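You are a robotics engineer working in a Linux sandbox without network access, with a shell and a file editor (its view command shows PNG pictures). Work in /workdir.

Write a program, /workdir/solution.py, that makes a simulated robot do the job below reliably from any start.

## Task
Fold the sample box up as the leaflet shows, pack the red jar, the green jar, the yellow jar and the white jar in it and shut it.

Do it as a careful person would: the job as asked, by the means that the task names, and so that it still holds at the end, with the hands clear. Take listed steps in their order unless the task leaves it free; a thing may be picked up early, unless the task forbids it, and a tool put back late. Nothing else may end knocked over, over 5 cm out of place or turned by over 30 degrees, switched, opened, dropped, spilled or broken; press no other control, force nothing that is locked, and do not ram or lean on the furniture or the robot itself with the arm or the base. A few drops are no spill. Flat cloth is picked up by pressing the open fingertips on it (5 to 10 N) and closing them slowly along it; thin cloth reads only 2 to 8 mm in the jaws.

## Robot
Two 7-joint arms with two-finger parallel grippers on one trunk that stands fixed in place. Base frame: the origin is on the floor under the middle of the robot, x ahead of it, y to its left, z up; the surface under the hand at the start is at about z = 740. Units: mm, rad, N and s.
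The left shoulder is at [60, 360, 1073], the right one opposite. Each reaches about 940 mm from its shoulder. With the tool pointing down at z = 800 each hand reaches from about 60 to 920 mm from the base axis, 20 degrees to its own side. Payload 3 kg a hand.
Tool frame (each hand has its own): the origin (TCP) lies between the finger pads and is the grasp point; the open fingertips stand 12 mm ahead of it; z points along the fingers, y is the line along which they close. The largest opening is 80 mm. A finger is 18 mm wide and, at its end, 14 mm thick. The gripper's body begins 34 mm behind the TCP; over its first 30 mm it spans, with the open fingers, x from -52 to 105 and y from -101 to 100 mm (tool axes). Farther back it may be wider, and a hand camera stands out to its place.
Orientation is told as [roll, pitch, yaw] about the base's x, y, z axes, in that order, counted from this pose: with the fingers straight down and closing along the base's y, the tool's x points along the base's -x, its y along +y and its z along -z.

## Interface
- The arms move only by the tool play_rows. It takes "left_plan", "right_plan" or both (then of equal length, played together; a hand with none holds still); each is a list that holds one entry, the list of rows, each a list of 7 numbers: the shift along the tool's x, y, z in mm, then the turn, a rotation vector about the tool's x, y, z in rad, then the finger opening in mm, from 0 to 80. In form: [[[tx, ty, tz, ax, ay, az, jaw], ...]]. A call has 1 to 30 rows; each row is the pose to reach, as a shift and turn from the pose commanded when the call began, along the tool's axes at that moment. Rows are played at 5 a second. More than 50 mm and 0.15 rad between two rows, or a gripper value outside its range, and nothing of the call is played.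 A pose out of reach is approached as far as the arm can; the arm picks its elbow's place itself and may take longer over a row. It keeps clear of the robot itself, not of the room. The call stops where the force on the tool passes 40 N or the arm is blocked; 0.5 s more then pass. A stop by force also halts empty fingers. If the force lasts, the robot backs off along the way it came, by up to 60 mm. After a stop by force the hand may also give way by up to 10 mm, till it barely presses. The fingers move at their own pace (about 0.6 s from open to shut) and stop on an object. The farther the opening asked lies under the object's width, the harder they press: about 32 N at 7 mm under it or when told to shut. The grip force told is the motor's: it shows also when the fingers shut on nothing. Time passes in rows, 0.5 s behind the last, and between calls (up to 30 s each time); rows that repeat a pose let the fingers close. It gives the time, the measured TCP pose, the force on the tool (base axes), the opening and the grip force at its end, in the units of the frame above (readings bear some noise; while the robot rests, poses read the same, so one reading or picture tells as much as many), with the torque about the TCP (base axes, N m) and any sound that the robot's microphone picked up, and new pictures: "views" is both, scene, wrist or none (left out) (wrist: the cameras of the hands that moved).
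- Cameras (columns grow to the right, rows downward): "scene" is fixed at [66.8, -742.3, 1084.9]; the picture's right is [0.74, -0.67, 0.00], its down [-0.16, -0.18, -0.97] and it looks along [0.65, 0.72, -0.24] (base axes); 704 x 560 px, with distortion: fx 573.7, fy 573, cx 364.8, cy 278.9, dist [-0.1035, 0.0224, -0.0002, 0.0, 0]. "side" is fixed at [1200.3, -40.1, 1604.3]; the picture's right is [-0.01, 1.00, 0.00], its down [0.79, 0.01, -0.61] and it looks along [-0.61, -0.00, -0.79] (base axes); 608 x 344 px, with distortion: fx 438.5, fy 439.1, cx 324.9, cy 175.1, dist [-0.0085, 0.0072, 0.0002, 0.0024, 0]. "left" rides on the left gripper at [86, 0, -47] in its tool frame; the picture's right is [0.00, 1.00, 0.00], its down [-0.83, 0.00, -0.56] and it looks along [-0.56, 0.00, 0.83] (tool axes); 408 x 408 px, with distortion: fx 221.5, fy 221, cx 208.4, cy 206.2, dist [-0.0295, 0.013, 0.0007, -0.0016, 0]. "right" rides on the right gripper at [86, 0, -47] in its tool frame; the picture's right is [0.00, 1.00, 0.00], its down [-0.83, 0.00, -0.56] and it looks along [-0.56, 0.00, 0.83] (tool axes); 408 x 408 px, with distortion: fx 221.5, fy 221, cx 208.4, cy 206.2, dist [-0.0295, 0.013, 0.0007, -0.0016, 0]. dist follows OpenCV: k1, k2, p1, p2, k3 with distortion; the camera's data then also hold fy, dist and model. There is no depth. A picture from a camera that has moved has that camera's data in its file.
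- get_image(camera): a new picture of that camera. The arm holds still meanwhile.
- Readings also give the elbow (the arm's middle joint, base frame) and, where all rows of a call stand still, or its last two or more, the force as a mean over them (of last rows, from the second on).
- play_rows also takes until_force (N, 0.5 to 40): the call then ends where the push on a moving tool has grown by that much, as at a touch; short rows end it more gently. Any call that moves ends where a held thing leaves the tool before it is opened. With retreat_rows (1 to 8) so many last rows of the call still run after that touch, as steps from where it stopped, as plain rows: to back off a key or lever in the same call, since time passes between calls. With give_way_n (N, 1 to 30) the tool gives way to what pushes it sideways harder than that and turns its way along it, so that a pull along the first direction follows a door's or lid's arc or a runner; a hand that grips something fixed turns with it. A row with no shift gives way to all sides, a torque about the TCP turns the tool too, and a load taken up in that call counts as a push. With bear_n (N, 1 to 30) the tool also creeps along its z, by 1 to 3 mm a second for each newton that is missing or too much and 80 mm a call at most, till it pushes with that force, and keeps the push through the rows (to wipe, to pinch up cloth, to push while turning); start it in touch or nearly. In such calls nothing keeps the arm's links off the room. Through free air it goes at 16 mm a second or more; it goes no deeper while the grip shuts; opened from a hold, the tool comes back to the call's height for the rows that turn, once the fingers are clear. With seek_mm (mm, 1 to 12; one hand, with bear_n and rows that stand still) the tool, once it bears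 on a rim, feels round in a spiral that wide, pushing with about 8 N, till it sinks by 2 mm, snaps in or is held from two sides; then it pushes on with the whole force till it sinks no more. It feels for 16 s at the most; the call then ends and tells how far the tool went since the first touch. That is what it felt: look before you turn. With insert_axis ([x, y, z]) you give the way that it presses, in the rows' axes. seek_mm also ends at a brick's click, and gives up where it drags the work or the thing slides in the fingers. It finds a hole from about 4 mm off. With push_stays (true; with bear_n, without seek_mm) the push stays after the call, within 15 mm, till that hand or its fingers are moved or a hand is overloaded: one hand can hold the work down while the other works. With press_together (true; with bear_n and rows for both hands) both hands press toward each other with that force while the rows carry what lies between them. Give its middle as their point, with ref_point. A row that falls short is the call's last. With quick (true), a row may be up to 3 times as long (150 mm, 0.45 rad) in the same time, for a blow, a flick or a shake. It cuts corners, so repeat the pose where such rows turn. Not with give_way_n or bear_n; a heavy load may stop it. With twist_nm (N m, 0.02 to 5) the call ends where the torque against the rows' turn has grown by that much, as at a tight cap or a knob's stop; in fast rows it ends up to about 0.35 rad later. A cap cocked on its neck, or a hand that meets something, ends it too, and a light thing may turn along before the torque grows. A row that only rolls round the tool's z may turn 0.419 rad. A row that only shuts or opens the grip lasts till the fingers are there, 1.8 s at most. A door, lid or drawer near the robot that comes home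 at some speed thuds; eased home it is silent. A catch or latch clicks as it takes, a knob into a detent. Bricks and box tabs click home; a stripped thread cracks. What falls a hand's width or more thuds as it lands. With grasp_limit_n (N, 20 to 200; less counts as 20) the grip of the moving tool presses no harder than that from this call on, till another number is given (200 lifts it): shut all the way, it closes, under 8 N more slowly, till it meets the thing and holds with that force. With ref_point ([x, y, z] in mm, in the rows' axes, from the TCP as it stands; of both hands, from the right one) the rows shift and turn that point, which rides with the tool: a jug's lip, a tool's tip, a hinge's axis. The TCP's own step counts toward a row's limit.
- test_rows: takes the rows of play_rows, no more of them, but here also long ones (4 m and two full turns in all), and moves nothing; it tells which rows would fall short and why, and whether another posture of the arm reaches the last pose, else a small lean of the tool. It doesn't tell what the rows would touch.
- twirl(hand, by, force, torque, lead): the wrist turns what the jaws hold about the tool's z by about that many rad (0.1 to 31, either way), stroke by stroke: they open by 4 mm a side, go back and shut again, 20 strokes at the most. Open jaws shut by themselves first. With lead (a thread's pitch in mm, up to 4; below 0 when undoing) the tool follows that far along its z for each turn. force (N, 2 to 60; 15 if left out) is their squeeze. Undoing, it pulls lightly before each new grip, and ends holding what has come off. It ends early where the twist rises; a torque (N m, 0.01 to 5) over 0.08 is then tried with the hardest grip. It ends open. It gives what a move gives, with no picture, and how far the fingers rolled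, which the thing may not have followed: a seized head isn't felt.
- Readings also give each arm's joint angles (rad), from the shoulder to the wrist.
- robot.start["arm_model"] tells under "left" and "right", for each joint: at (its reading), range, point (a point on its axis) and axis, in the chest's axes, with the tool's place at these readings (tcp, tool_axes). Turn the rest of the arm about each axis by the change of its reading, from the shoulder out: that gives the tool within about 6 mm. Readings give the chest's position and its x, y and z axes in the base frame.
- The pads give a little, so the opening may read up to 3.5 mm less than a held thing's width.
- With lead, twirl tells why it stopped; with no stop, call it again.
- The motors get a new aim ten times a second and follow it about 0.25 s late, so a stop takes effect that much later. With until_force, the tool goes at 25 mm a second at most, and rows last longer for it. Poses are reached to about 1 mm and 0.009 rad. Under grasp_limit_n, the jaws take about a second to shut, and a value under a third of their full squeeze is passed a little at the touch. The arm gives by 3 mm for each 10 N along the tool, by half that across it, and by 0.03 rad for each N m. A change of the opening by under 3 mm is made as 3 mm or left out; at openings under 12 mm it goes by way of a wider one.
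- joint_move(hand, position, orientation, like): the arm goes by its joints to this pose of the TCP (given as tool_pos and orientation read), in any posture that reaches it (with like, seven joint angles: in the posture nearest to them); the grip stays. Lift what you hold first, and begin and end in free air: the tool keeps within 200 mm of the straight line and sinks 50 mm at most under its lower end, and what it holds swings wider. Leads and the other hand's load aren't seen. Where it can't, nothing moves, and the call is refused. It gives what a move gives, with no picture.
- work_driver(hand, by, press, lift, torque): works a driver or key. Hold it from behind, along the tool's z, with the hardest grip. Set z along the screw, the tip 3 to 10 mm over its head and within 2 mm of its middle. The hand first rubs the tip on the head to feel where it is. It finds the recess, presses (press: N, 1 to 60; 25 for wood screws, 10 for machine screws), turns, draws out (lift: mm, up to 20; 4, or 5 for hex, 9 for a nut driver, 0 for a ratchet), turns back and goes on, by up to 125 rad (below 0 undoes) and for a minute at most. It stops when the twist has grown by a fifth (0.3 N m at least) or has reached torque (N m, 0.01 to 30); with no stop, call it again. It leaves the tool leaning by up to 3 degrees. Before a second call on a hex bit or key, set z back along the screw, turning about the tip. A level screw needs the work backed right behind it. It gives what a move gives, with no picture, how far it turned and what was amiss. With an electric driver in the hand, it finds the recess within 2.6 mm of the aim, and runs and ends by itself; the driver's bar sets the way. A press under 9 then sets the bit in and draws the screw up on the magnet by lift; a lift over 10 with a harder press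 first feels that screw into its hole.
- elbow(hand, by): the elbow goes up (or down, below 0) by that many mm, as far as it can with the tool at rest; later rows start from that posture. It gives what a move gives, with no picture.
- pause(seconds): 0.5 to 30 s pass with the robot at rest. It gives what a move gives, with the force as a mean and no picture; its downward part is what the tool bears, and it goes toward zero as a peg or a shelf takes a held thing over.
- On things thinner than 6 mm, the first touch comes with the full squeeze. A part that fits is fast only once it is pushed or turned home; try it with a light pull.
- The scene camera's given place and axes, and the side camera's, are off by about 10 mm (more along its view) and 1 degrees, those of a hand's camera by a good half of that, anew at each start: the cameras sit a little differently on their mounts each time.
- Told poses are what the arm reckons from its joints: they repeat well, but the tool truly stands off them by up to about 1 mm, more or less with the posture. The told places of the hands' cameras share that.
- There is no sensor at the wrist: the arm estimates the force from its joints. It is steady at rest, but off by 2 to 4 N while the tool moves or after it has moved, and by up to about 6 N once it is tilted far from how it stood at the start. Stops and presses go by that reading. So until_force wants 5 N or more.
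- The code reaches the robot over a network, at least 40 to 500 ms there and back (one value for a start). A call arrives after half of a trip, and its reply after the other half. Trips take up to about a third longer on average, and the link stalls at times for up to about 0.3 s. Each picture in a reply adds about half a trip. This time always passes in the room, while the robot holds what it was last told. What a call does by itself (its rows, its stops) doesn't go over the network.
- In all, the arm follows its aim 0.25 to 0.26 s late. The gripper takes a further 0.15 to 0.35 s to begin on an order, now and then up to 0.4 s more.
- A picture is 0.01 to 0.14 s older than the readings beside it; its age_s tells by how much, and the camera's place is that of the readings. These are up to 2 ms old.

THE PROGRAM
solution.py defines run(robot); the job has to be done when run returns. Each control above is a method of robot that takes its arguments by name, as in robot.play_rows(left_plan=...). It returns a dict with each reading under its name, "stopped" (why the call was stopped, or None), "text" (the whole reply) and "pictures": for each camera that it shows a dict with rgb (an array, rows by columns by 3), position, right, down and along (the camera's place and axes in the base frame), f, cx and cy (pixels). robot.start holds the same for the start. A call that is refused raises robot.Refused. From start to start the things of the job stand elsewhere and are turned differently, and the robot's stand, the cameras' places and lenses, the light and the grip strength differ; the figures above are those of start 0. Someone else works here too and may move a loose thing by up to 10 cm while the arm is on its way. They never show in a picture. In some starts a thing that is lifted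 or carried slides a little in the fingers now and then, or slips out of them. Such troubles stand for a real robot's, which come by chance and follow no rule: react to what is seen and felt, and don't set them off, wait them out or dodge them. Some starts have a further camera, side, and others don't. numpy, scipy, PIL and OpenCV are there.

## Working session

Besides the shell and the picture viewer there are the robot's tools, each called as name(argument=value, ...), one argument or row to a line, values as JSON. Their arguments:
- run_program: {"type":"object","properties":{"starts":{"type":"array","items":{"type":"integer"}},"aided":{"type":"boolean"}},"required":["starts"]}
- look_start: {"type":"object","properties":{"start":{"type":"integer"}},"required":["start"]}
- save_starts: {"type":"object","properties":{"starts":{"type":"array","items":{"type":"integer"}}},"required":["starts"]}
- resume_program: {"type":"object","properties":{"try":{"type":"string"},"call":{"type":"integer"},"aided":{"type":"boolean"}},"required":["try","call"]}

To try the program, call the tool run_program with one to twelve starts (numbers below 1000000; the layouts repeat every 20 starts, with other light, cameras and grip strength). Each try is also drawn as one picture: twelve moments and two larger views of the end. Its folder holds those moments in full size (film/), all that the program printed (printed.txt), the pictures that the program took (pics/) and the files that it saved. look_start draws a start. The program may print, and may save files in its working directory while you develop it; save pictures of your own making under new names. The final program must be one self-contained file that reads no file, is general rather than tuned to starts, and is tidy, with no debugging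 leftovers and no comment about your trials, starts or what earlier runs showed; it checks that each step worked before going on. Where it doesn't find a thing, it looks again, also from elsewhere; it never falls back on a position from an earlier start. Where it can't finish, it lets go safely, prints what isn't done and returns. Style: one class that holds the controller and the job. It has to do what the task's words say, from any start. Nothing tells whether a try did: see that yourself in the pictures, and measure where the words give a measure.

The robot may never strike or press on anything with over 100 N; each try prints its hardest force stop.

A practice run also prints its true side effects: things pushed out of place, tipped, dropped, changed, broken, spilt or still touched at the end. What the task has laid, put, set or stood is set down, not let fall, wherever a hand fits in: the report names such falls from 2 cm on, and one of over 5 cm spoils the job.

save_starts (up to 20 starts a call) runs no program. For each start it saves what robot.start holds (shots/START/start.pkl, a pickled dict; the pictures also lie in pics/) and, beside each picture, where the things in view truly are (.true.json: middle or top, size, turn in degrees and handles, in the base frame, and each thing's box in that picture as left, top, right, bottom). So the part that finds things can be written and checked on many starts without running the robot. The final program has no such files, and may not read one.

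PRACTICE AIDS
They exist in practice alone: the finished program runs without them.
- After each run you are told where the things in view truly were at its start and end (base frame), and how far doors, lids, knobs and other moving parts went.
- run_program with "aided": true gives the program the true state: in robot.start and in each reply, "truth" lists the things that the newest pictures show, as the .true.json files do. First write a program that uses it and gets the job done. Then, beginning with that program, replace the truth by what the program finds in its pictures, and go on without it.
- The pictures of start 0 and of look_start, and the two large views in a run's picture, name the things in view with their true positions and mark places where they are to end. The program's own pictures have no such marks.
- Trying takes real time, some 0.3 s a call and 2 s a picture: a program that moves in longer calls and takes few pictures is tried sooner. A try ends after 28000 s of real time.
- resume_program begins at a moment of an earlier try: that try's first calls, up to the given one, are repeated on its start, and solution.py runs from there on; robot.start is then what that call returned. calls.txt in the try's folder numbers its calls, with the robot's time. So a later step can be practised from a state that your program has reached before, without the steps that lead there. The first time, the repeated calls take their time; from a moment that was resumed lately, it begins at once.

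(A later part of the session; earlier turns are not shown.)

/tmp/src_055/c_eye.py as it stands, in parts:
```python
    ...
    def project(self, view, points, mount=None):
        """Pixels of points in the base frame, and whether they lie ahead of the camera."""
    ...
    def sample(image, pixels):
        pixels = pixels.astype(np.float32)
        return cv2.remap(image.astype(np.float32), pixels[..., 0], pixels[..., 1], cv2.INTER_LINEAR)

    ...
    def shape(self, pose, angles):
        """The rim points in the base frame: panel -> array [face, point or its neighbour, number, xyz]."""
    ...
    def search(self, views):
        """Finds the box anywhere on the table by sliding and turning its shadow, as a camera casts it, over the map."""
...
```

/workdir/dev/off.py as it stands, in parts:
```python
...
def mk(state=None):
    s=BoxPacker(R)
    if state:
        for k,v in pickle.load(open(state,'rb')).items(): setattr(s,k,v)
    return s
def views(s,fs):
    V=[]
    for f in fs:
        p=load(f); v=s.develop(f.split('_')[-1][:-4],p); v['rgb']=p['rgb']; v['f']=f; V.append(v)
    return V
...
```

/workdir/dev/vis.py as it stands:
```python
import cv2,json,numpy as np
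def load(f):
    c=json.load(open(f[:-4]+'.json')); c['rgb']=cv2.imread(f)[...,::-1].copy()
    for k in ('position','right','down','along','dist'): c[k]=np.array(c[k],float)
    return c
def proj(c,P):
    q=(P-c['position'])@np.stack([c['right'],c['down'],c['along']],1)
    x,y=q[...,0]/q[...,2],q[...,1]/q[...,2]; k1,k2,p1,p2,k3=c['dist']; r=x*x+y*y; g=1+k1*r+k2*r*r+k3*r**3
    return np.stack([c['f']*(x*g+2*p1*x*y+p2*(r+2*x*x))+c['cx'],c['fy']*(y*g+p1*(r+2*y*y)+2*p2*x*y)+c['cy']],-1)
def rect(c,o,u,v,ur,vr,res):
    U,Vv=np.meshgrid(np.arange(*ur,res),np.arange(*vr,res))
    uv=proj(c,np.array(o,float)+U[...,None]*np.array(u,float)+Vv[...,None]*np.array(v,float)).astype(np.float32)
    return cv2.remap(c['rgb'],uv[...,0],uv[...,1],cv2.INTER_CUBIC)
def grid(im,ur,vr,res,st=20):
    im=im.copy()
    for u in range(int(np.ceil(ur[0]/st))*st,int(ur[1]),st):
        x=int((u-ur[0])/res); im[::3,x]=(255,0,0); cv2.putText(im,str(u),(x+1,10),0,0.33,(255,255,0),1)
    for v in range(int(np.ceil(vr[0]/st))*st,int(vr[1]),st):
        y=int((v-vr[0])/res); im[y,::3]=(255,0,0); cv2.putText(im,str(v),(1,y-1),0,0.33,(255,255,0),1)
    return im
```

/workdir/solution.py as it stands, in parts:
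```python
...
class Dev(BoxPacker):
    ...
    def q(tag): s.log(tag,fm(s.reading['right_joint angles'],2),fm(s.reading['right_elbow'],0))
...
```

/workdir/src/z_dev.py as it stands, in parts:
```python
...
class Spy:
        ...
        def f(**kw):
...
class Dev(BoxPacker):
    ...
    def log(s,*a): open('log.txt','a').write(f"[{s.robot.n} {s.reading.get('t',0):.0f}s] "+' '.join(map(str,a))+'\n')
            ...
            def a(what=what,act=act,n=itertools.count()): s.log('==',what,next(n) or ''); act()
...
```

```bash
cd /workdir; cat dev/arm.py; cat dev/off.py; cat dev/P; cat /tmp/p.py; ls runs | tail -20; cp -r src /tmp/src_060
```

```text
import numpy as np
from scipy.spatial.transform import Rotation as Rot
DH=[(0,0,0),(0,0,-90),(0,316,90),(82.5,0,90),(-82.5,384,-90),(0,0,90),(88,0,90)]
LO=np.array([-2.86,-1.73,-2.86,-3.037,-2.86,0.017,-2.86]); HI=np.array([2.86,1.73,2.86,-0.105,2.86,3.717,2.86])
def panda(h,q):
    q=np.array(q,float); s=-1 if h=='left' else 1
    return np.array([s*q[0],q[1],s*q[2],-q[3],s*q[4],np.pi-q[5],s*q[6]+np.pi/4])
def told(h,p):
    s=-1 if h=='left' else 1
    return np.array([s*p[0],p[1],s*p[2],-p[3],s*p[4],np.pi-p[5],s*(p[6]-np.pi/4)])
def fk(h,p):
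    T=np.eye(4); T[:3,3]=(60,360 if h=='left' else -360,1073); out=[]
    for (a,d,al),t in zip(DH,p):
        ca,sa,c,s=np.cos(np.radians(al)),np.sin(np.radians(al)),np.cos(t),np.sin(t)
        T=T@np.array([[c,-s,0,a],[s*ca,c*ca,-sa,-d*sa],[s*sa,c*sa,ca,d*ca],[0,0,0,1]]); out.append(T)
    E=np.eye(4); E[:3,:3]=Rot.from_euler('z',135,degrees=True).as_matrix(); E[2,3]=207
    out.append(T@E); return out
SPH={0:[(0,0,-120,62),(0,0,-200,70),(0,0,-290,85),(0,-30,0,55),(0,-75,0,55)],1:[(0,0,30,55),(0,0,75,55),(0,-120,0,57),(0,-170,0,57)],
 2:[(0,0,-60,52),(0,0,-100,58),(80,60,0,52),(80,20,0,52)],3:[(0,0,20,52),(0,0,60,52),(-80,95,0,56),(-80,60,0,52)],
 4:[(0,30,0,50),(0,82,0,48),(0,0,-220,55),(0,52,-180,42),(0,80,-140,30),(0,85,-110,30),(0,90,-80,32),(0,92,-50,36)],
 5:[(0,0,0,48),(45,0,0,48),(88,35,0,45),(88,0,0,45),(88,-20,0,45)],6:[(0,0,75,45),(35,35,82,28),(48,48,85,24)],
 7:[(0,y,z,27) for y in(-75,-38,0,38,75) for z in(-60,-78)]+[(-35,0,-65,22),(88,0,-60,22),(50,0,-85,14),(0,0,0,14),(0,0,-20,24)]}
def spheres(h,p):
    if h=='left':
        S=spheres('right',panda('right',told('left',p))); S[:,1]*=-1; return S
    F=fk(h,p); o=[]
    for k,L in SPH.items():
        L=np.array(L,float); o.append(np.c_[L[:,:3]@F[k][:3,:3].T+F[k][:3,3],L[:,3],np.full(len(L),k+1)])
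    return np.vstack(o)
def gap(pl,pr):
    a,b=spheres('left',pl),spheres('right',pr)
    D=np.linalg.norm(a[:,None,:3]-b[None,:,:3],axis=-1)-a[:,None,3]-b[None,:,3]; i,j=np.unravel_index(D.argmin(),D.shape)
    return D[i,j],int(a[i,4]),int(b[j,4])
def ik(h,P,R,p0,bias=0.0,it=60):
    p=np.array(p0,float)
    for i in range(it):
        F=fk(h,p); T=F[-1]; e=np.r_[(P-T[:3,3])/300,Rot.from_matrix(R@T[:3,:3].T).as_rotvec()]
        J=np.array([np.r_[np.cross(f[:3,2],T[:3,3]-f[:3,3])/300,f[:3,2]] for f in F[:7]]).T
        Ji=J.T@np.linalg.inv(J@J.T+1e-3*np.eye(6)); n=np.linalg.norm(e)
        dq=Ji@(e*min(1,0.3/max(n,1e-9)))
        if bias: dq+=(np.eye(7)-Ji@J)@(np.array([0,0,-p[2],0,0,0,0])*bias)*(i<it-10)
        p=np.clip(p+dq,LO,HI)
        if n<1e-4 and not bias: break
    return p,np.linalg.norm(e[:3])*300
def ik6(h,P,R,q3,p0,it=40):
    p=np.array(p0,float); p[2]=q3; idx=[0,1,3,4,5,6]
    for i in range(it):
        F=fk(h,p); T=F[-1]; e=np.r_[(P-T[:3,3])/300,Rot.from_matrix(R@T[:3,:3].T).as_rotvec()]
        n=np.linalg.norm(e)
        if n<1e-4: break
        J=np.array([np.r_[np.cross(F[k][:3,2],T[:3,3]-F[k][:3,3])/300,F[k][:3,2]] for k in idx]).T
        p[idx]+=J.T@np.linalg.solve(J@J.T+2e-3*np.eye(6),e*min(1,0.5/n)); p=np.clip(p,LO,HI)
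    return p,n*300
if __name__=='__main__':
    import sys
    np.set_printoptions(precision=2,suppress=True,linewidth=200)
    for r in np.loadtxt(sys.argv[1]):
        pl,pr=panda('left',r[1:8]),panda('right',r[8:15])
        print(int(r[0]),'L',pl,fk('left',pl)[-1][:3,3].round(),'R',pr,fk('right',pr)[-1][:3,3].round(),'%.0f %d %d'%gap(pl,pr))
import sys,glob,json,time,pickle; sys.path.insert(0,'/workdir/dev')
import numpy as np, cv2
from vis import load
np.set_printoptions(precision=2,suppress=True,linewidth=200)
exec(''.join(open('/workdir/src/'+f).read() for f in ('a_head.py','b_arm.py','c_eye.py','d_job.py')))
class R:
    start=pickle.load(open('/workdir/shots/0/start.pkl','rb')); Refused=Exception
def mk(state=None):
    s=BoxPacker(R)
    if state:
        for k,v in pickle.load(open(state,'rb')).items(): setattr(s,k,v)
    return s
def views(s,fs):
    V=[]
    for f in fs:
        p=load(f); v=s.develop(f.split('_')[-1][:-4],p); v['rgb']=p['rgb']; v['f']=f; V.append(v)
    return V
def pics(run,a,b): return [f for f in sorted(glob.glob(f'/workdir/runs/{run}/pics/*.png')) if a<=int(f.split('/')[-1].split('_')[0])<=b and ('left' in f or 'right' in f)]
def sheet(ims,cols=4,out='/tmp/m.png'):
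    h=max(a.shape[0] for a in ims); w=max(a.shape[1] for a in ims)
    ims=[np.pad(a,((0,h-a.shape[0]),(0,w-a.shape[1]),(0,0))) for a in ims]
    while len(ims)%cols: ims.append(ims[0]*0)
    cv2.imwrite(out,np.vstack([np.hstack(ims[i:i+cols]) for i in range(0,len(ims),cols)]))
def masks(v):
    im=v['rgb'][...,::-1].copy(); im[v['table']]=(255,80,0); im[v['card']]=(0,140,255); return im
def overlay(s,v,k=2):
    im=cv2.resize(v['rgb'][...,::-1],None,fx=k,fy=k,interpolation=cv2.INTER_CUBIC)
    for n,p in s.shape(s.pose,s.angles).items():
        px,ah=s.project(v,p[1,0])
        for q in px[ah]: cv2.circle(im,tuple(int(x) for x in np.round((q+.5)*k-.5)),1,(0,0,255),-1)
    return im
#!/usr/bin/env python3
# P run call call ... -> sheet of the pictures taken at those calls
import sys,glob,cv2,numpy as np
run=sys.argv[1]
imgs=[int(l.split()[0]) for l in open(f'/workdir/runs/{run}/trace.txt') if l.split()[2]=='get_image']
fs=[f for f in sorted(glob.glob(f'/workdir/runs/{run}/pics/*.png')) if not f.split('/')[-1].startswith('000')]
m=dict(zip(imgs,fs[-len(imgs):]))
ims=[cv2.imread(m[int(c)]) for c in sys.argv[2:]]
h=max(a.shape[0] for a in ims); w=max(a.shape[1] for a in ims); cols=min(4,len(ims))
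ims=[np.pad(a,((0,h-a.shape[0]),(0,w-a.shape[1]),(0,0))) for a in ims]
while len(ims)%cols: ims.append(ims[0]*0)
cv2.imwrite('/tmp/m.png',np.vstack([np.hstack(ims[i:i+cols]) for i in range(0,len(ims),cols)]))
import re
def sub(f,a,b,n=1):
    s=open('src/'+f).read(); assert s.count(a)>=1,(f,a); assert n!=1 or s.count(a)==1,(f,a,s.count(a)); open('src/'+f,'w').write(s.replace(a,b))
def between(f,a,b,new):
    s=open('src/'+f).read(); i=s.index(a); j=s.index(b,i); open('src/'+f,'w').write(s[:i]+new+s[j:])
054_start25
054_start8
055_start31
055_start32
055_start33
055_start34
055_start35
055_start36
056_start37
056_start38
056_start39
056_start40
056_start41
056_start42
056_start43
056_start44
057_start41
058_start2
059_start44
060_start42
```

```bash
cd /workdir; cat > /tmp/t1.py <<'E'
import sys,re,glob,os
sys.path.insert(0,'dev')
from off import *
seen={}
for d in sorted(glob.glob('runs/05[2-6]_*')):
    k=int(d.split('start')[1])
    L=open(d+'/log.txt').read().splitlines()
    pose=None; cur=None; res={}; txt={}
    for l in L:
        m=re.search(r'(look|survey) q[\d.]+ \(([-\d]+),([-\d]+),([-\d]+)\)',l)
        if m:
            pose=tuple(int(x) for x in m.groups()[1:])
            if cur: res[cur]=pose
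        m=re.search(r'== (.*?)\s*\d?$',l)
        if m: cur=m.group(1)
        if 'TEXT' in l: txt.setdefault(cur,[]).append(l.split('TEXT')[1][:18])
    e=res.get('fold the back ears in'); w=res.get('fold the near wing'); f=res.get('fold the flap')
    if not e: continue
    def rad(p,X,Y): return np.hypot(p[0]-X-60,p[1]-Y+360)
    print(k%20,k,'ear',e[:2],round(rad(e,112+64,110+30)),'wing',w and w[:2],w and round(rad(w,138,243+75)),{a[-12:]:len(b) for a,b in txt.items()})
E
python3 /tmp/t1.py | sort -n
```

```text
0 40 ear (573, -137) 347 wing (561, -81) 365 {}
1 41 ear (523, -199) 288 wing (521, -115) 331 {}
2 42 ear (494, -34) 318 wing (481, -54) 283 {'back ears in': 1}
3 23 ear (514, -90) 307 wing (511, -87) 316 {}
3 43 ear (514, -85) 309 wing (513, -80) 317 {}
4 44 ear (510, -128) 289 wing (521, -115) 331 {}
5 25 ear (523, -183) 289 wing (524, -117) 335 {}
8 8 ear (523, -59) 329 wing (503, -58) 305 {}
11 31 ear (573, -94) 360 wing (567, -74) 370 {}
12 32 ear (516, -104) 303 wing (503, -99) 310 {}
13 33 ear (576, -134) 351 wing (568, -76) 372 {}
14 34 ear (526, -124) 305 wing (518, -116) 328 {}
15 15 ear (530, -213) 294 wing (520, -118) 331 {}
15 35 ear (522, -209) 286 wing (522, -119) 333 {}
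16 36 ear (523, -57) 330 wing (527, -58) 329 {}
17 37 ear (528, -101) 315 wing (521, -101) 328 {}
18 18 ear (522, -206) 286 wing (522, -116) 332 {}
18 38 ear (523, -207) 287 wing (522, -116) 332 {}
19 19 ear (524, -157) 295 wing (521, -120) 332 {}
19 39 ear (524, -158) 295 wing (511, -121) 323 {}
```

```bash
cd /workdir; grep -h TEXT runs/05[56]_*/log.txt | cut -c1-220 | head -40
```

```text
[172 323s]   TEXT play<fold_ears<a ['right hand : row 5 (row 5: joint 6 at its end (1 is at the shoulder); short by 4.0 mm and 0.017 rad)']
```

```bash
cd /workdir; grep -E 'look|survey|slide|==' runs/056_start42/log.txt | head -30 | cut -c1-150; sed -n 160,180p runs/056_start42/trace.txt | cut -c1-200; grep -h mount runs/05[56]_*/log.txt | cut -d e -f2- | cut -c1-120
```

```text
[0 0s] == find the blank 
[12 16s] survey q0.97 (470,-57,179)
[12 16s] == lift the near side 
[38 65s] look q0.95 (474,-57,180) ns=8
[38 65s] == lift the near side 1
[67 121s] look q0.97 (477,-57,180) ns=35
[67 121s] == lift the far side 
[67 121s]   slide (425,-59,180)
[79 139s] look q0.95 (430,-59,179)
[109 196s] look q0.95 (429,-60,179) fs=31
[109 196s] == stand the far side up 
[127 233s] look q0.94 (428,-60,178) fs=77
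[127 233s] == stand the near side up 
[127 233s]   slide (482,-60,180)
[134 243s]   stop play<slide<slide<make_room stopped in row 15 (right hand): the force on the tool passed its limit at 40 N (the readings are fro
[139 252s] look q0.95 (474,-62,179)
[157 289s] look q0.95 (477,-62,180) ns=78
[157 289s] == fold the back ears in 
[192 365s] look q0.95 (494,-34,180) fs=74 ns=78 fbe=83 nbe=87
[192 365s] == fold the front ears in 
[192 365s]   slide (482,-55,180)
[204 384s] look q0.93 (481,-55,180)
[227 441s] look q0.95 (482,-55,180) fs=74 ns=75 ffe=86 nfe=82
[227 441s] == roll the front wall over the ears 
[272 539s] look q0.92 (483,-57,179)
[272 539s] == fold the far wing 
[272 539s]   slide (406,-57,180)
[285 558s] look q0.88 (405,-55,182)
[315 622s] look q0.89 (406,-56,181) fw=93
[315 622s] == fold the near wing 
160 293.4 play_rows play<hold<fold_ears L(-0.5,-158.9,19.9)F(1,1,2)w80q0.4 R(5.4,245.1,151.5)F(-1,-0,-1)w80q0.3  
161 295.8 play_rows play<hold<fold_ears L(-0.5,-158.9,16.8)F(1,1,1)w80q0.4 R(5.3,245.0,151.4)F(-1,-0,-1)w80q0.3 stopped in row 8 (left hand): the force on the tool changed by as much as was asked; the
162 297.3 play_rows play<hold<fold_ears L(-0.6,-158.9,16.7)F(1,1,3)w80q0.4 R(5.4,245.1,151.4)F(-1,-0,-1)w80q0.3  
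163 299.1 play_rows play<press<hold L(-0.6,-158.9,16.3)F(6,-2,22)w80q0.4 R(5.7,245.0,151.6)F(-1,-0,-1)w80q0.3  
164 302.3 play_rows play<fold_ears<a L(-0.7,-158.9,16.3)F(6,-1,21)w80q0.4 R(-115.1,105.9,95.2)F(1,1,-1)w0q0.3  
165 304.3 play_rows play<fold_ears<a L(-0.7,-158.9,16.3)F(6,-2,23)w80q0.4 R(-116.1,105.6,21.1)F(-0,1,-1)w0q0.2  
166 309.1 play_rows play<fold_ears<a L(-0.9,-158.4,16.3)F(5,-0,21)w80q0.4 R(-53.1,51.4,32.9)F(1,3,-2)w0q0.4  
167 315.8 pause wait<fold_ears<a<succeeds<achieve L(-0.9,-158.4,16.3)F(5,-0,21)w80q0.4 R(-53.7,51.2,33.4)F(1,2,-2)w0q0.4  
168 318.0 play_rows play<fold_ears<a L(-1.0,-158.4,16.3)F(5,-0,22)w80q0.4 R(-57.5,103.6,27.9)F(-1,1,-3)w0q0.4  
169 319.3 play_rows play<fold_ears<a L(-1.0,-158.4,16.3)F(5,-1,21)w80q0.4 R(-57.0,104.1,98.2)F(-1,1,-3)w0q0.4  
170 321.3 play_rows play<fold_ears<a L(-1.0,-158.4,16.3)F(4,-1,21)w80q0.4 R(118.6,107.7,95.2)F(-1,1,-2)w0q0.9  
171 323.3 play_rows play<fold_ears<a L(-1.3,-158.5,16.6)F(5,1,21)w80q0.4 R(118.2,107.4,20.8)F(-1,1,-1)w0q0.2  
172 325.0 play_rows play<fold_ears<a L(-1.7,-158.2,16.6)F(3,-0,21)w80q0.4 R(92.5,116.6,23.0)F(4,2,-2)w0q0.2  
173 331.8 pause wait<fold_ears<a<succeeds<achieve L(-1.7,-158.2,16.7)F(3,-0,21)w80q0.4 R(92.3,116.6,23.2)F(4,3,-2)w0q0.2  
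174 333.7 play_rows play<fold_ears<a L(-4.9,-161.8,17.1)F(-1,2,0)w80q0.4 R(66.7,75.8,29.9)F(-1,1,-2)w0q0.5 stopped in row 6 (left hand): the force on the tool passed its limit at 40 N (the readings 
175 335.5 play_rows play<press L(-4.4,-162.0,16.4)F(4,-1,24)w80q0.4 R(67.6,75.9,29.9)F(-0,1,-2)w0q0.5  
176 337.6 play_rows play<fold_ears<a L(-4.5,-162.0,16.4)F(4,-0,22)w80q0.4 R(59.9,104.5,28.2)F(-0,1,-2)w0q0.4  
177 339.0 play_rows play<fold_ears<a L(-4.5,-162.0,16.4)F(3,-1,21)w80q0.4 R(59.9,104.7,99.2)F(-0,0,-2)w0q1.0  
178 341.0 play_rows play<rise<perch<look L(-5.0,-163.0,143.4)F(-2,2,1)w80q0.8 R(59.6,103.6,151.8)F(-1,1,-1)w0q1.8  
179 343.0 play_rows play<rise<perch<look L(-5.1,-162.5,292.0)F(-2,-0,-1)w80q0.8 R(59.9,103.5,292.3)F(1,0,-2)w0q2.3  
180 347.8 joint_move take_posture<perch<look<look<succeeds L(-5.1,-162.8,291.7)F(-1,0,0)w80q0.8 R(-0.1,245.2,291.4)F(-2,-1,-2)w0q0.0  
dge 452.0 depth (852,748,760,916,916,904,900,892,960,956)
dge 300.0 depth (832,808,936,796,700,720,732,748,768,940)
dge 452.0 depth (844,744,924,864,852,840,824,812,836,960)
dge 400.0 depth (900,932,948,948,800,812,828,840,852,948)
dge 400.0 depth (800,772,788,804,820,832,948,736,952,952)
dge 400.0 depth (780,920,800,796,792,784,776,764,948,948)
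dge 400.0 depth (800,704,700,928,856,856,860,864,864,864)
dge 348.0 depth (804,820,732,748,772,792,812,712,936,928)
dge 352.0 depth (780,704,920,920,784,772,756,740,724,952)
dge 448.0 depth (856,952,956,944,884,892,900,908,916,940)
dge 400.0 depth (752,752,752,752,752,752,932,932,932,916)
dge 300.0 depth (760,680,644,660,672,684,700,716,932,932)
dge 348.0 depth (804,740,676,692,704,716,732,748,760,952)
dge 352.0 depth (792,784,792,724,748,772,792,732,956,956)
```

```bash
cd /workdir; grep get_image runs/056_start42/trace.txt | awk '{print $1}' | tr '\n' ' '; echo; dev/P 056_start42 191 192 226 227; python3 - <<'E'
import cv2
im=cv2.imread('/tmp/m.png'); h=im.shape[0]
import numpy as np
a=[im[60:300,i*408+40:i*408+380] for i in range(4)]
a=[cv2.resize(x,None,fx=2.2,fy=2.2,interpolation=cv2.INTER_CUBIC) for x in a]
cv2.imwrite('/tmp/m.png',np.vstack([np.hstack(a[:2]),np.hstack(a[2:])]))
E
```

```text
2 3 5 6 8 9 11 12 14 37 38 40 66 67 69 70 78 79 81 108 109 111 126 127 129 130 138 139 141 156 157 159 183 184 187 188 191 192 194 195 203 204 206 226 227 230 271 272 274 275 284 285 287 314 315 317 318 327 328 330 356 357 359 389 390 392 394 410 411 413 415 417 431 432 434 436 438 448 449 451 453 455 457 471 472 474 476 478 493 494 496 500 533 534 541 542 548 549 555 556 562 563 
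```

View /tmp/m.png

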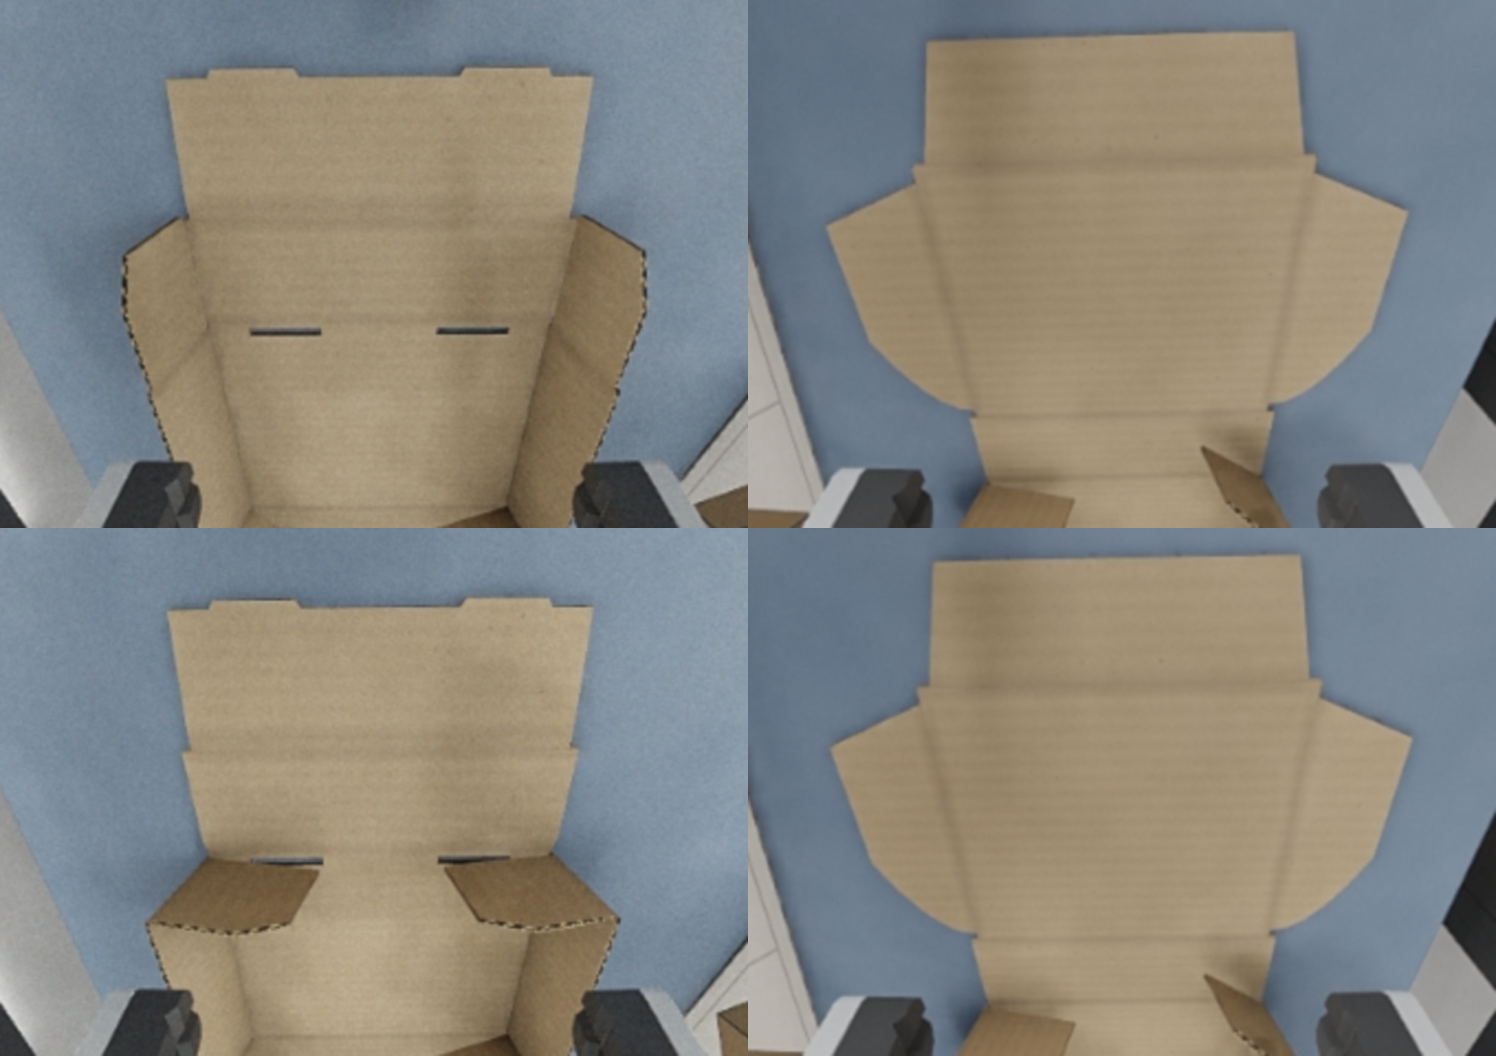

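```bash
cd /workdir; cat > /tmp/t2.py <<'E'
import sys,re,glob,os
sys.path.insert(0,'dev')
from off import *
def picmap(run):
    imgs=[int(l.split()[0]) for l in open(f'{run}/trace.txt') if l.split()[2]=='get_image']
    fs=[f for f in sorted(glob.glob(f'{run}/pics/*.png')) if not f.split('/')[-1].startswith('000')]
    return dict(zip(imgs,fs[-len(imgs):]))
def scores(s,name,view,cap=0.05):
    contrast=cv2.GaussianBlur(np.minimum(np.hypot(*np.gradient(np.log(view['light']))),cap),(0,0),1.0)
    cut=np.abs(s.rim[name][0,0,:,1])>85
    out=[]
    for a in range(0,121,3):
        p=s.shape(s.pose,{**s.angles,name:a})[name][:,0,cut]
        out.append(s.sample(contrast,s.project(view,p)[0]).mean())
    return np.array(out)
if __name__=='__main__':
  for d in sorted(glob.glob('runs/05[2-6]_*')):
    L=open(d+'/log.txt').read().splitlines(); pm=picmap(d); o=[]
    prev=None
    for l in L:
        m=re.match(r'\[(\d+) .*\] look',l)
        if m and re.search(r'(fbe|ffe)=',l) and re.search(r'fs=.*ns=',l):
            c=int(m.group(1))
            if c not in pm or c-1 not in pm: continue
            s=mk(f'{d}/state_{c:03d}.pkl'); V=views(s,[pm[c-1],pm[c]])
            for end,v in (('back',V[1]),('front',V[0])):
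                for sd in ('near','far'):
                    n=f'{sd} {end} ear'; sc=scores(s,n,v); b=sc.argmax(); other=np.where(np.abs(np.arange(len(sc))-b)>4,sc,0).max()
                    t=re.search(ab:=(sd[0]+end[0]+'e')+r'=\d+/(\d+)',l)
                    o.append(f"{sd[0]}{end[0]}{b*3}"+(f"/{t.group(1)}" if t else '')+f"({sc[b]*1000:.0f},{other*1000:.0f})")
            o.append('|')
    if o: print(d[5:],*o)
E
python3 /tmp/t2.py
```

```text
054_start15 nb84/87(42,28) fb84/86(41,27) nf0(39,20) ff0(38,24) | nb84(40,29) fb84(39,26) nf84/88(36,24) ff84/86(42,22) |
054_start18 nb87/88(43,30) fb87/87(35,30) nf0(41,21) ff0(43,23) | nb87(43,30) fb87(34,31) nf87/87(44,21) ff84/85(43,20) |
054_start19 nb84/86(44,31) fb87/86(35,28) nf0(36,20) ff0(39,24) | nb84(44,30) fb84(36,28) nf84/87(44,20) ff84/86(42,22) |
054_start23 nb87/87(41,23) fb84/86(30,20) nf0(35,20) ff0(43,23) | nb87(41,27) fb84(30,21) nf84/86(43,21) ff84/86(39,22) |
054_start25 nb84/86(46,24) fb90/88(40,27) nf0(36,21) ff0(43,23) | nb84(46,24) fb87(39,28) nf84/86(42,21) ff84/84(43,21) |
054_start8 nb84/87(41,29) fb87/87(36,30) nf0(39,22) ff0(42,25) | nb84(41,29) fb84(35,25) nf84/86(43,21) ff84/86(44,22) |
055_start31 nb84(42,31) fb87(33,22) nf0(33,21) ff0(30,23) | nb81(38,29) fb87(35,26) nf75(32,23) ff81(42,19) |
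055_start32 nb87(42,29) fb81(36,28) nf0(28,24) ff0(32,24) | nb87(42,27) fb81(36,29) nf81(35,27) ff78(35,22) |
055_start33 nb81(42,32) fb84(37,24) nf0(34,21) ff0(32,24) | nb81(41,31) fb87(36,24) nf78(35,24) ff84(41,22) |
055_start34 nb84(43,33) fb87(35,30) nf0(39,23) ff0(39,25) | nb84(42,33) fb84(35,30) nf81(37,26) ff81(43,21) |
055_start35 nb84(43,31) fb84(39,26) nf0(40,22) ff0(38,24) | nb84(40,31) fb84(39,26) nf84(41,21) ff84(41,21) |
055_start36 nb87(45,33) fb87(39,33) nf0(36,20) ff0(42,22) | nb87(45,32) fb87(39,29) nf87(44,22) ff87(43,20) |
056_start37 nb90(44,26) fb84(39,28) nf0(41,21) ff0(42,22) | nb87(44,26) fb84(37,28) nf84(45,21) ff84(42,21) |
056_start38 nb90(44,25) fb84(36,22) nf0(40,22) ff0(43,24) | nb90(43,26) fb84(37,23) nf87(45,21) ff84(44,21) |
056_start39 nb90(43,24) fb87(39,24) nf3(36,20) ff3(38,23) | nb90(43,26) fb87(38,23) nf90(43,22) ff90(43,21) |
056_start40 nb87(43,27) fb87(33,30) nf0(40,20) ff0(41,23) | nb87(42,28) fb87(35,31) nf87(42,23) ff81(43,22) |
056_start41 nb90(44,28) fb87(37,30) nf0(38,20) ff0(42,22) | nb87(45,29) fb87(37,26) nf84(43,18) ff84(39,18) |
056_start42 nb48(42,27) fb84(37,29) nf0(37,23) ff0(42,23) | nb45(42,27) fb84(36,28) nf87(43,21) ff84(43,21) |
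056_start43 nb87(45,23) fb87(36,32) nf0(40,20) ff0(38,23) | nb87(45,26) fb84(36,33) nf84(43,21) ff84(42,20) |
056_start44 nb87(45,28) fb84(40,31) nf0(37,22) ff0(42,25) | nb84(45,30) fb84(39,30) nf84(43,21) ff84(41,22) |
```

```bash
cd /workdir; cat > /tmp/t3.py <<'E'
import sys; sys.path.insert(0,'/tmp')
from t2 import *
def scores2(s,name,view,cap=0.05):
    slope=np.gradient(np.log(view['light']))
    cut=np.abs(s.rim[name][0,0,:,1])>85
    out=[]
    for a in range(0,121,3):
        px=s.project(view,s.shape(s.pose,{**s.angles,name:a})[name][:,:,cut])[0]
        way=px[:,1]-px[:,0]; way/=np.linalg.norm(way,axis=2,keepdims=True)+1e-6
        n=way[...,::-1]*(1,-1)
        v=[np.abs(s.sample(slope[1],px[:,0]+k*n)*n[...,0]+s.sample(slope[0],px[:,0]+k*n)*n[...,1]) for k in (-1,0,1)]
        out.append(np.minimum(v,cap).mean())
    return np.array(out)
for d,c in (('runs/056_start43',None),('runs/056_start40',None),('runs/054_start18',None),('runs/055_start32',None),('runs/056_start42',None)):
    L=open(d+'/log.txt').read().splitlines(); pm=picmap(d)
    c=[int(re.match(r'\[(\d+)',l).group(1)) for l in L if re.search(r'look.*fs=.*ns=.*ffe=',l)][0]
    s=mk(f'{d}/state_{c:03d}.pkl'); V=views(s,[pm[c-1],pm[c]])
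    for n,v in (('far back ear',V[1]),('near back ear',V[1]),('near front ear',V[0])):
        print(d[-7:],n[:10],*(scores(s,n,v)*1000).round().astype(int)); print(' '*18,*(scores2(s,n,v)*1000).round().astype(int))
E
python3 /tmp/t3.py
```

```text
start43 far back e 32 33 32 30 29 29 29 28 26 25 21 19 19 18 19 19 18 18 17 18 18 17 16 16 17 19 23 30 36 35 31 27 24 23 22 21 21 21 21 21 21
                   24 25 24 22 20 19 18 16 14 14 12 10 10 10 11 11 10 10 10 10 10 10 9 8 8 10 15 23 28 29 25 20 17 15 14 13 14 14 13 13 12
start43 near back  24 24 20 16 16 17 18 19 19 20 22 21 22 24 25 24 22 22 22 23 24 25 26 26 24 25 29 37 44 45 39 32 26 21 19 18 18 19 20 21 22
                   20 19 15 12 11 11 10 10 9 10 13 12 13 14 15 15 14 13 13 13 15 15 16 16 16 16 21 31 39 41 35 27 20 16 13 11 11 11 12 13 14
start43 near front 18 15 12 11 11 11 11 11 11 12 13 15 18 21 21 19 18 17 17 17 17 18 18 20 22 27 32 36 43 37 23 15 13 13 12 11 11 10 10 11 11
                   14 9 6 5 5 5 5 5 5 6 6 10 12 14 13 13 12 10 11 11 11 12 13 14 16 23 26 30 38 33 18 8 8 7 6 5 5 5 4 4 4
start40 far back e 29 31 27 22 19 17 17 19 21 23 22 19 18 17 17 18 19 20 22 23 23 20 17 17 18 19 23 28 34 35 32 28 26 23 22 21 20 20 20 21 21
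                   24 26 22 17 14 11 11 12 12 14 15 12 11 11 12 13 13 14 16 17 16 13 9 9 9 10 14 19 24 26 24 21 18 15 13 13 12 12 12 11 10
start40 near back  28 26 21 18 17 19 21 22 23 24 24 20 19 19 21 21 22 22 22 22 23 23 24 24 25 25 27 34 41 42 38 31 26 22 20 19 19 20 21 21 22
                   24 21 17 13 11 12 14 15 15 15 15 13 12 12 14 14 13 13 14 15 14 14 15 15 15 15 18 26 34 37 34 27 21 16 13 13 13 13 13 13 13
start40 near front 19 16 13 13 12 12 12 12 14 14 15 16 18 21 23 20 17 17 16 18 18 18 18 18 22 28 32 35 41 42 32 22 16 14 13 13 12 12 13 12 12
                   16 11 8 7 6 6 6 5 8 9 9 10 13 14 15 14 10 11 11 13 13 12 13 13 17 22 25 29 34 35 27 17 10 8 7 7 7 6 6 5 5
start18 far back e 28 31 29 26 25 24 23 22 22 23 23 20 19 18 18 18 19 20 20 19 18 17 16 17 16 16 19 26 33 34 31 27 25 23 22 21 21 21 21 21 21
                   23 26 24 19 17 17 15 13 11 12 14 11 11 11 11 12 13 13 14 14 12 11 10 10 9 9 12 19 26 28 24 20 17 16 15 14 13 13 13 11 10
start18 near back  30 30 28 26 25 25 24 22 24 24 20 19 21 21 21 21 21 20 19 19 20 22 23 23 22 21 24 30 38 43 42 36 30 26 23 21 21 22 23 24 25
                   23 24 22 20 17 17 15 13 14 15 13 10 11 12 13 13 13 13 12 10 10 12 13 14 13 11 13 21 31 39 38 31 25 20 17 15 14 15 15 16 17
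start18 near front 16 13 12 10 10 10 10 10 10 11 11 12 15 19 21 20 18 16 17 17 17 17 18 18 18 19 24 28 36 44 38 25 17 14 13 12 12 12 12 12 12
                   14 9 7 6 5 5 5 5 5 6 6 8 11 14 16 14 13 11 11 12 12 13 14 14 13 13 19 23 29 36 34 21 11 8 8 7 6 6 5 5 5
start32 far back e 28 29 27 27 27 28 27 27 28 26 21 19 18 17 18 17 17 17 17 18 18 17 18 18 19 22 30 36 36 31 27 24 22 20 20 20 20 20 21 22 23
                   22 23 21 19 19 19 19 17 17 18 13 11 11 10 11 11 11 10 10 12 12 11 11 11 12 15 23 29 29 24 19 16 13 11 10 10 10 11 11 12 11
start32 near back  19 22 21 18 17 17 18 19 21 25 25 21 23 25 25 23 21 20 20 21 24 26 27 27 24 24 27 34 40 42 37 31 27 23 22 21 22 23 24 26 26
                   15 18 17 14 11 11 11 11 11 16 17 14 15 16 16 14 13 12 11 11 14 16 16 17 15 14 17 25 33 36 33 26 21 17 15 14 14 15 16 16 17
start32 near front 19 15 14 14 14 13 13 14 15 17 19 20 22 20 19 18 17 19 20 21 22 24 27 29 32 33 33 35 30 18 13 14 14 13 13 14 14 13 13 13 12
                   15 10 8 7 7 6 5 7 7 8 10 12 12 11 11 10 10 11 13 14 16 18 21 24 26 25 25 28 24 11 6 7 7 7 6 7 7 6 6 7 6
start42 far back e 28 27 22 19 18 20 22 24 25 25 23 19 18 18 18 17 16 16 16 17 17 16 16 17 18 21 27 34 36 33 27 22 19 18 17 17 17 17 17 17 18
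                   25 22 17 13 12 12 13 14 14 15 14 11 11 10 11 10 9 9 9 9 10 9 8 9 9 12 18 26 29 27 21 16 13 12 11 10 10 10 10 10 10
start42 near back  26 25 20 16 15 17 19 21 24 27 25 26 28 29 33 42 42 28 22 20 18 17 16 15 14 12 11 11 11 10 10 11 11 12 12 13 13 13 14 14 15
                   22 19 13 10 10 11 12 13 15 17 18 19 21 21 25 36 37 24 17 14 11 10 10 9 8 7 6 6 5 5 4 5 5 6 6 6 6 6 6 7 7
start42 near front 18 16 14 13 12 12 11 12 12 13 14 16 17 20 21 19 18 18 18 18 19 19 19 19 20 23 30 35 42 43 32 21 16 15 13 13 12 13 13 13 13
                   15 10 7 6 6 6 5 5 5 6 8 10 12 14 16 12 11 12 11 12 13 12 13 14 15 17 24 27 35 37 27 14 10 9 8 7 6 6 6 6 6
```

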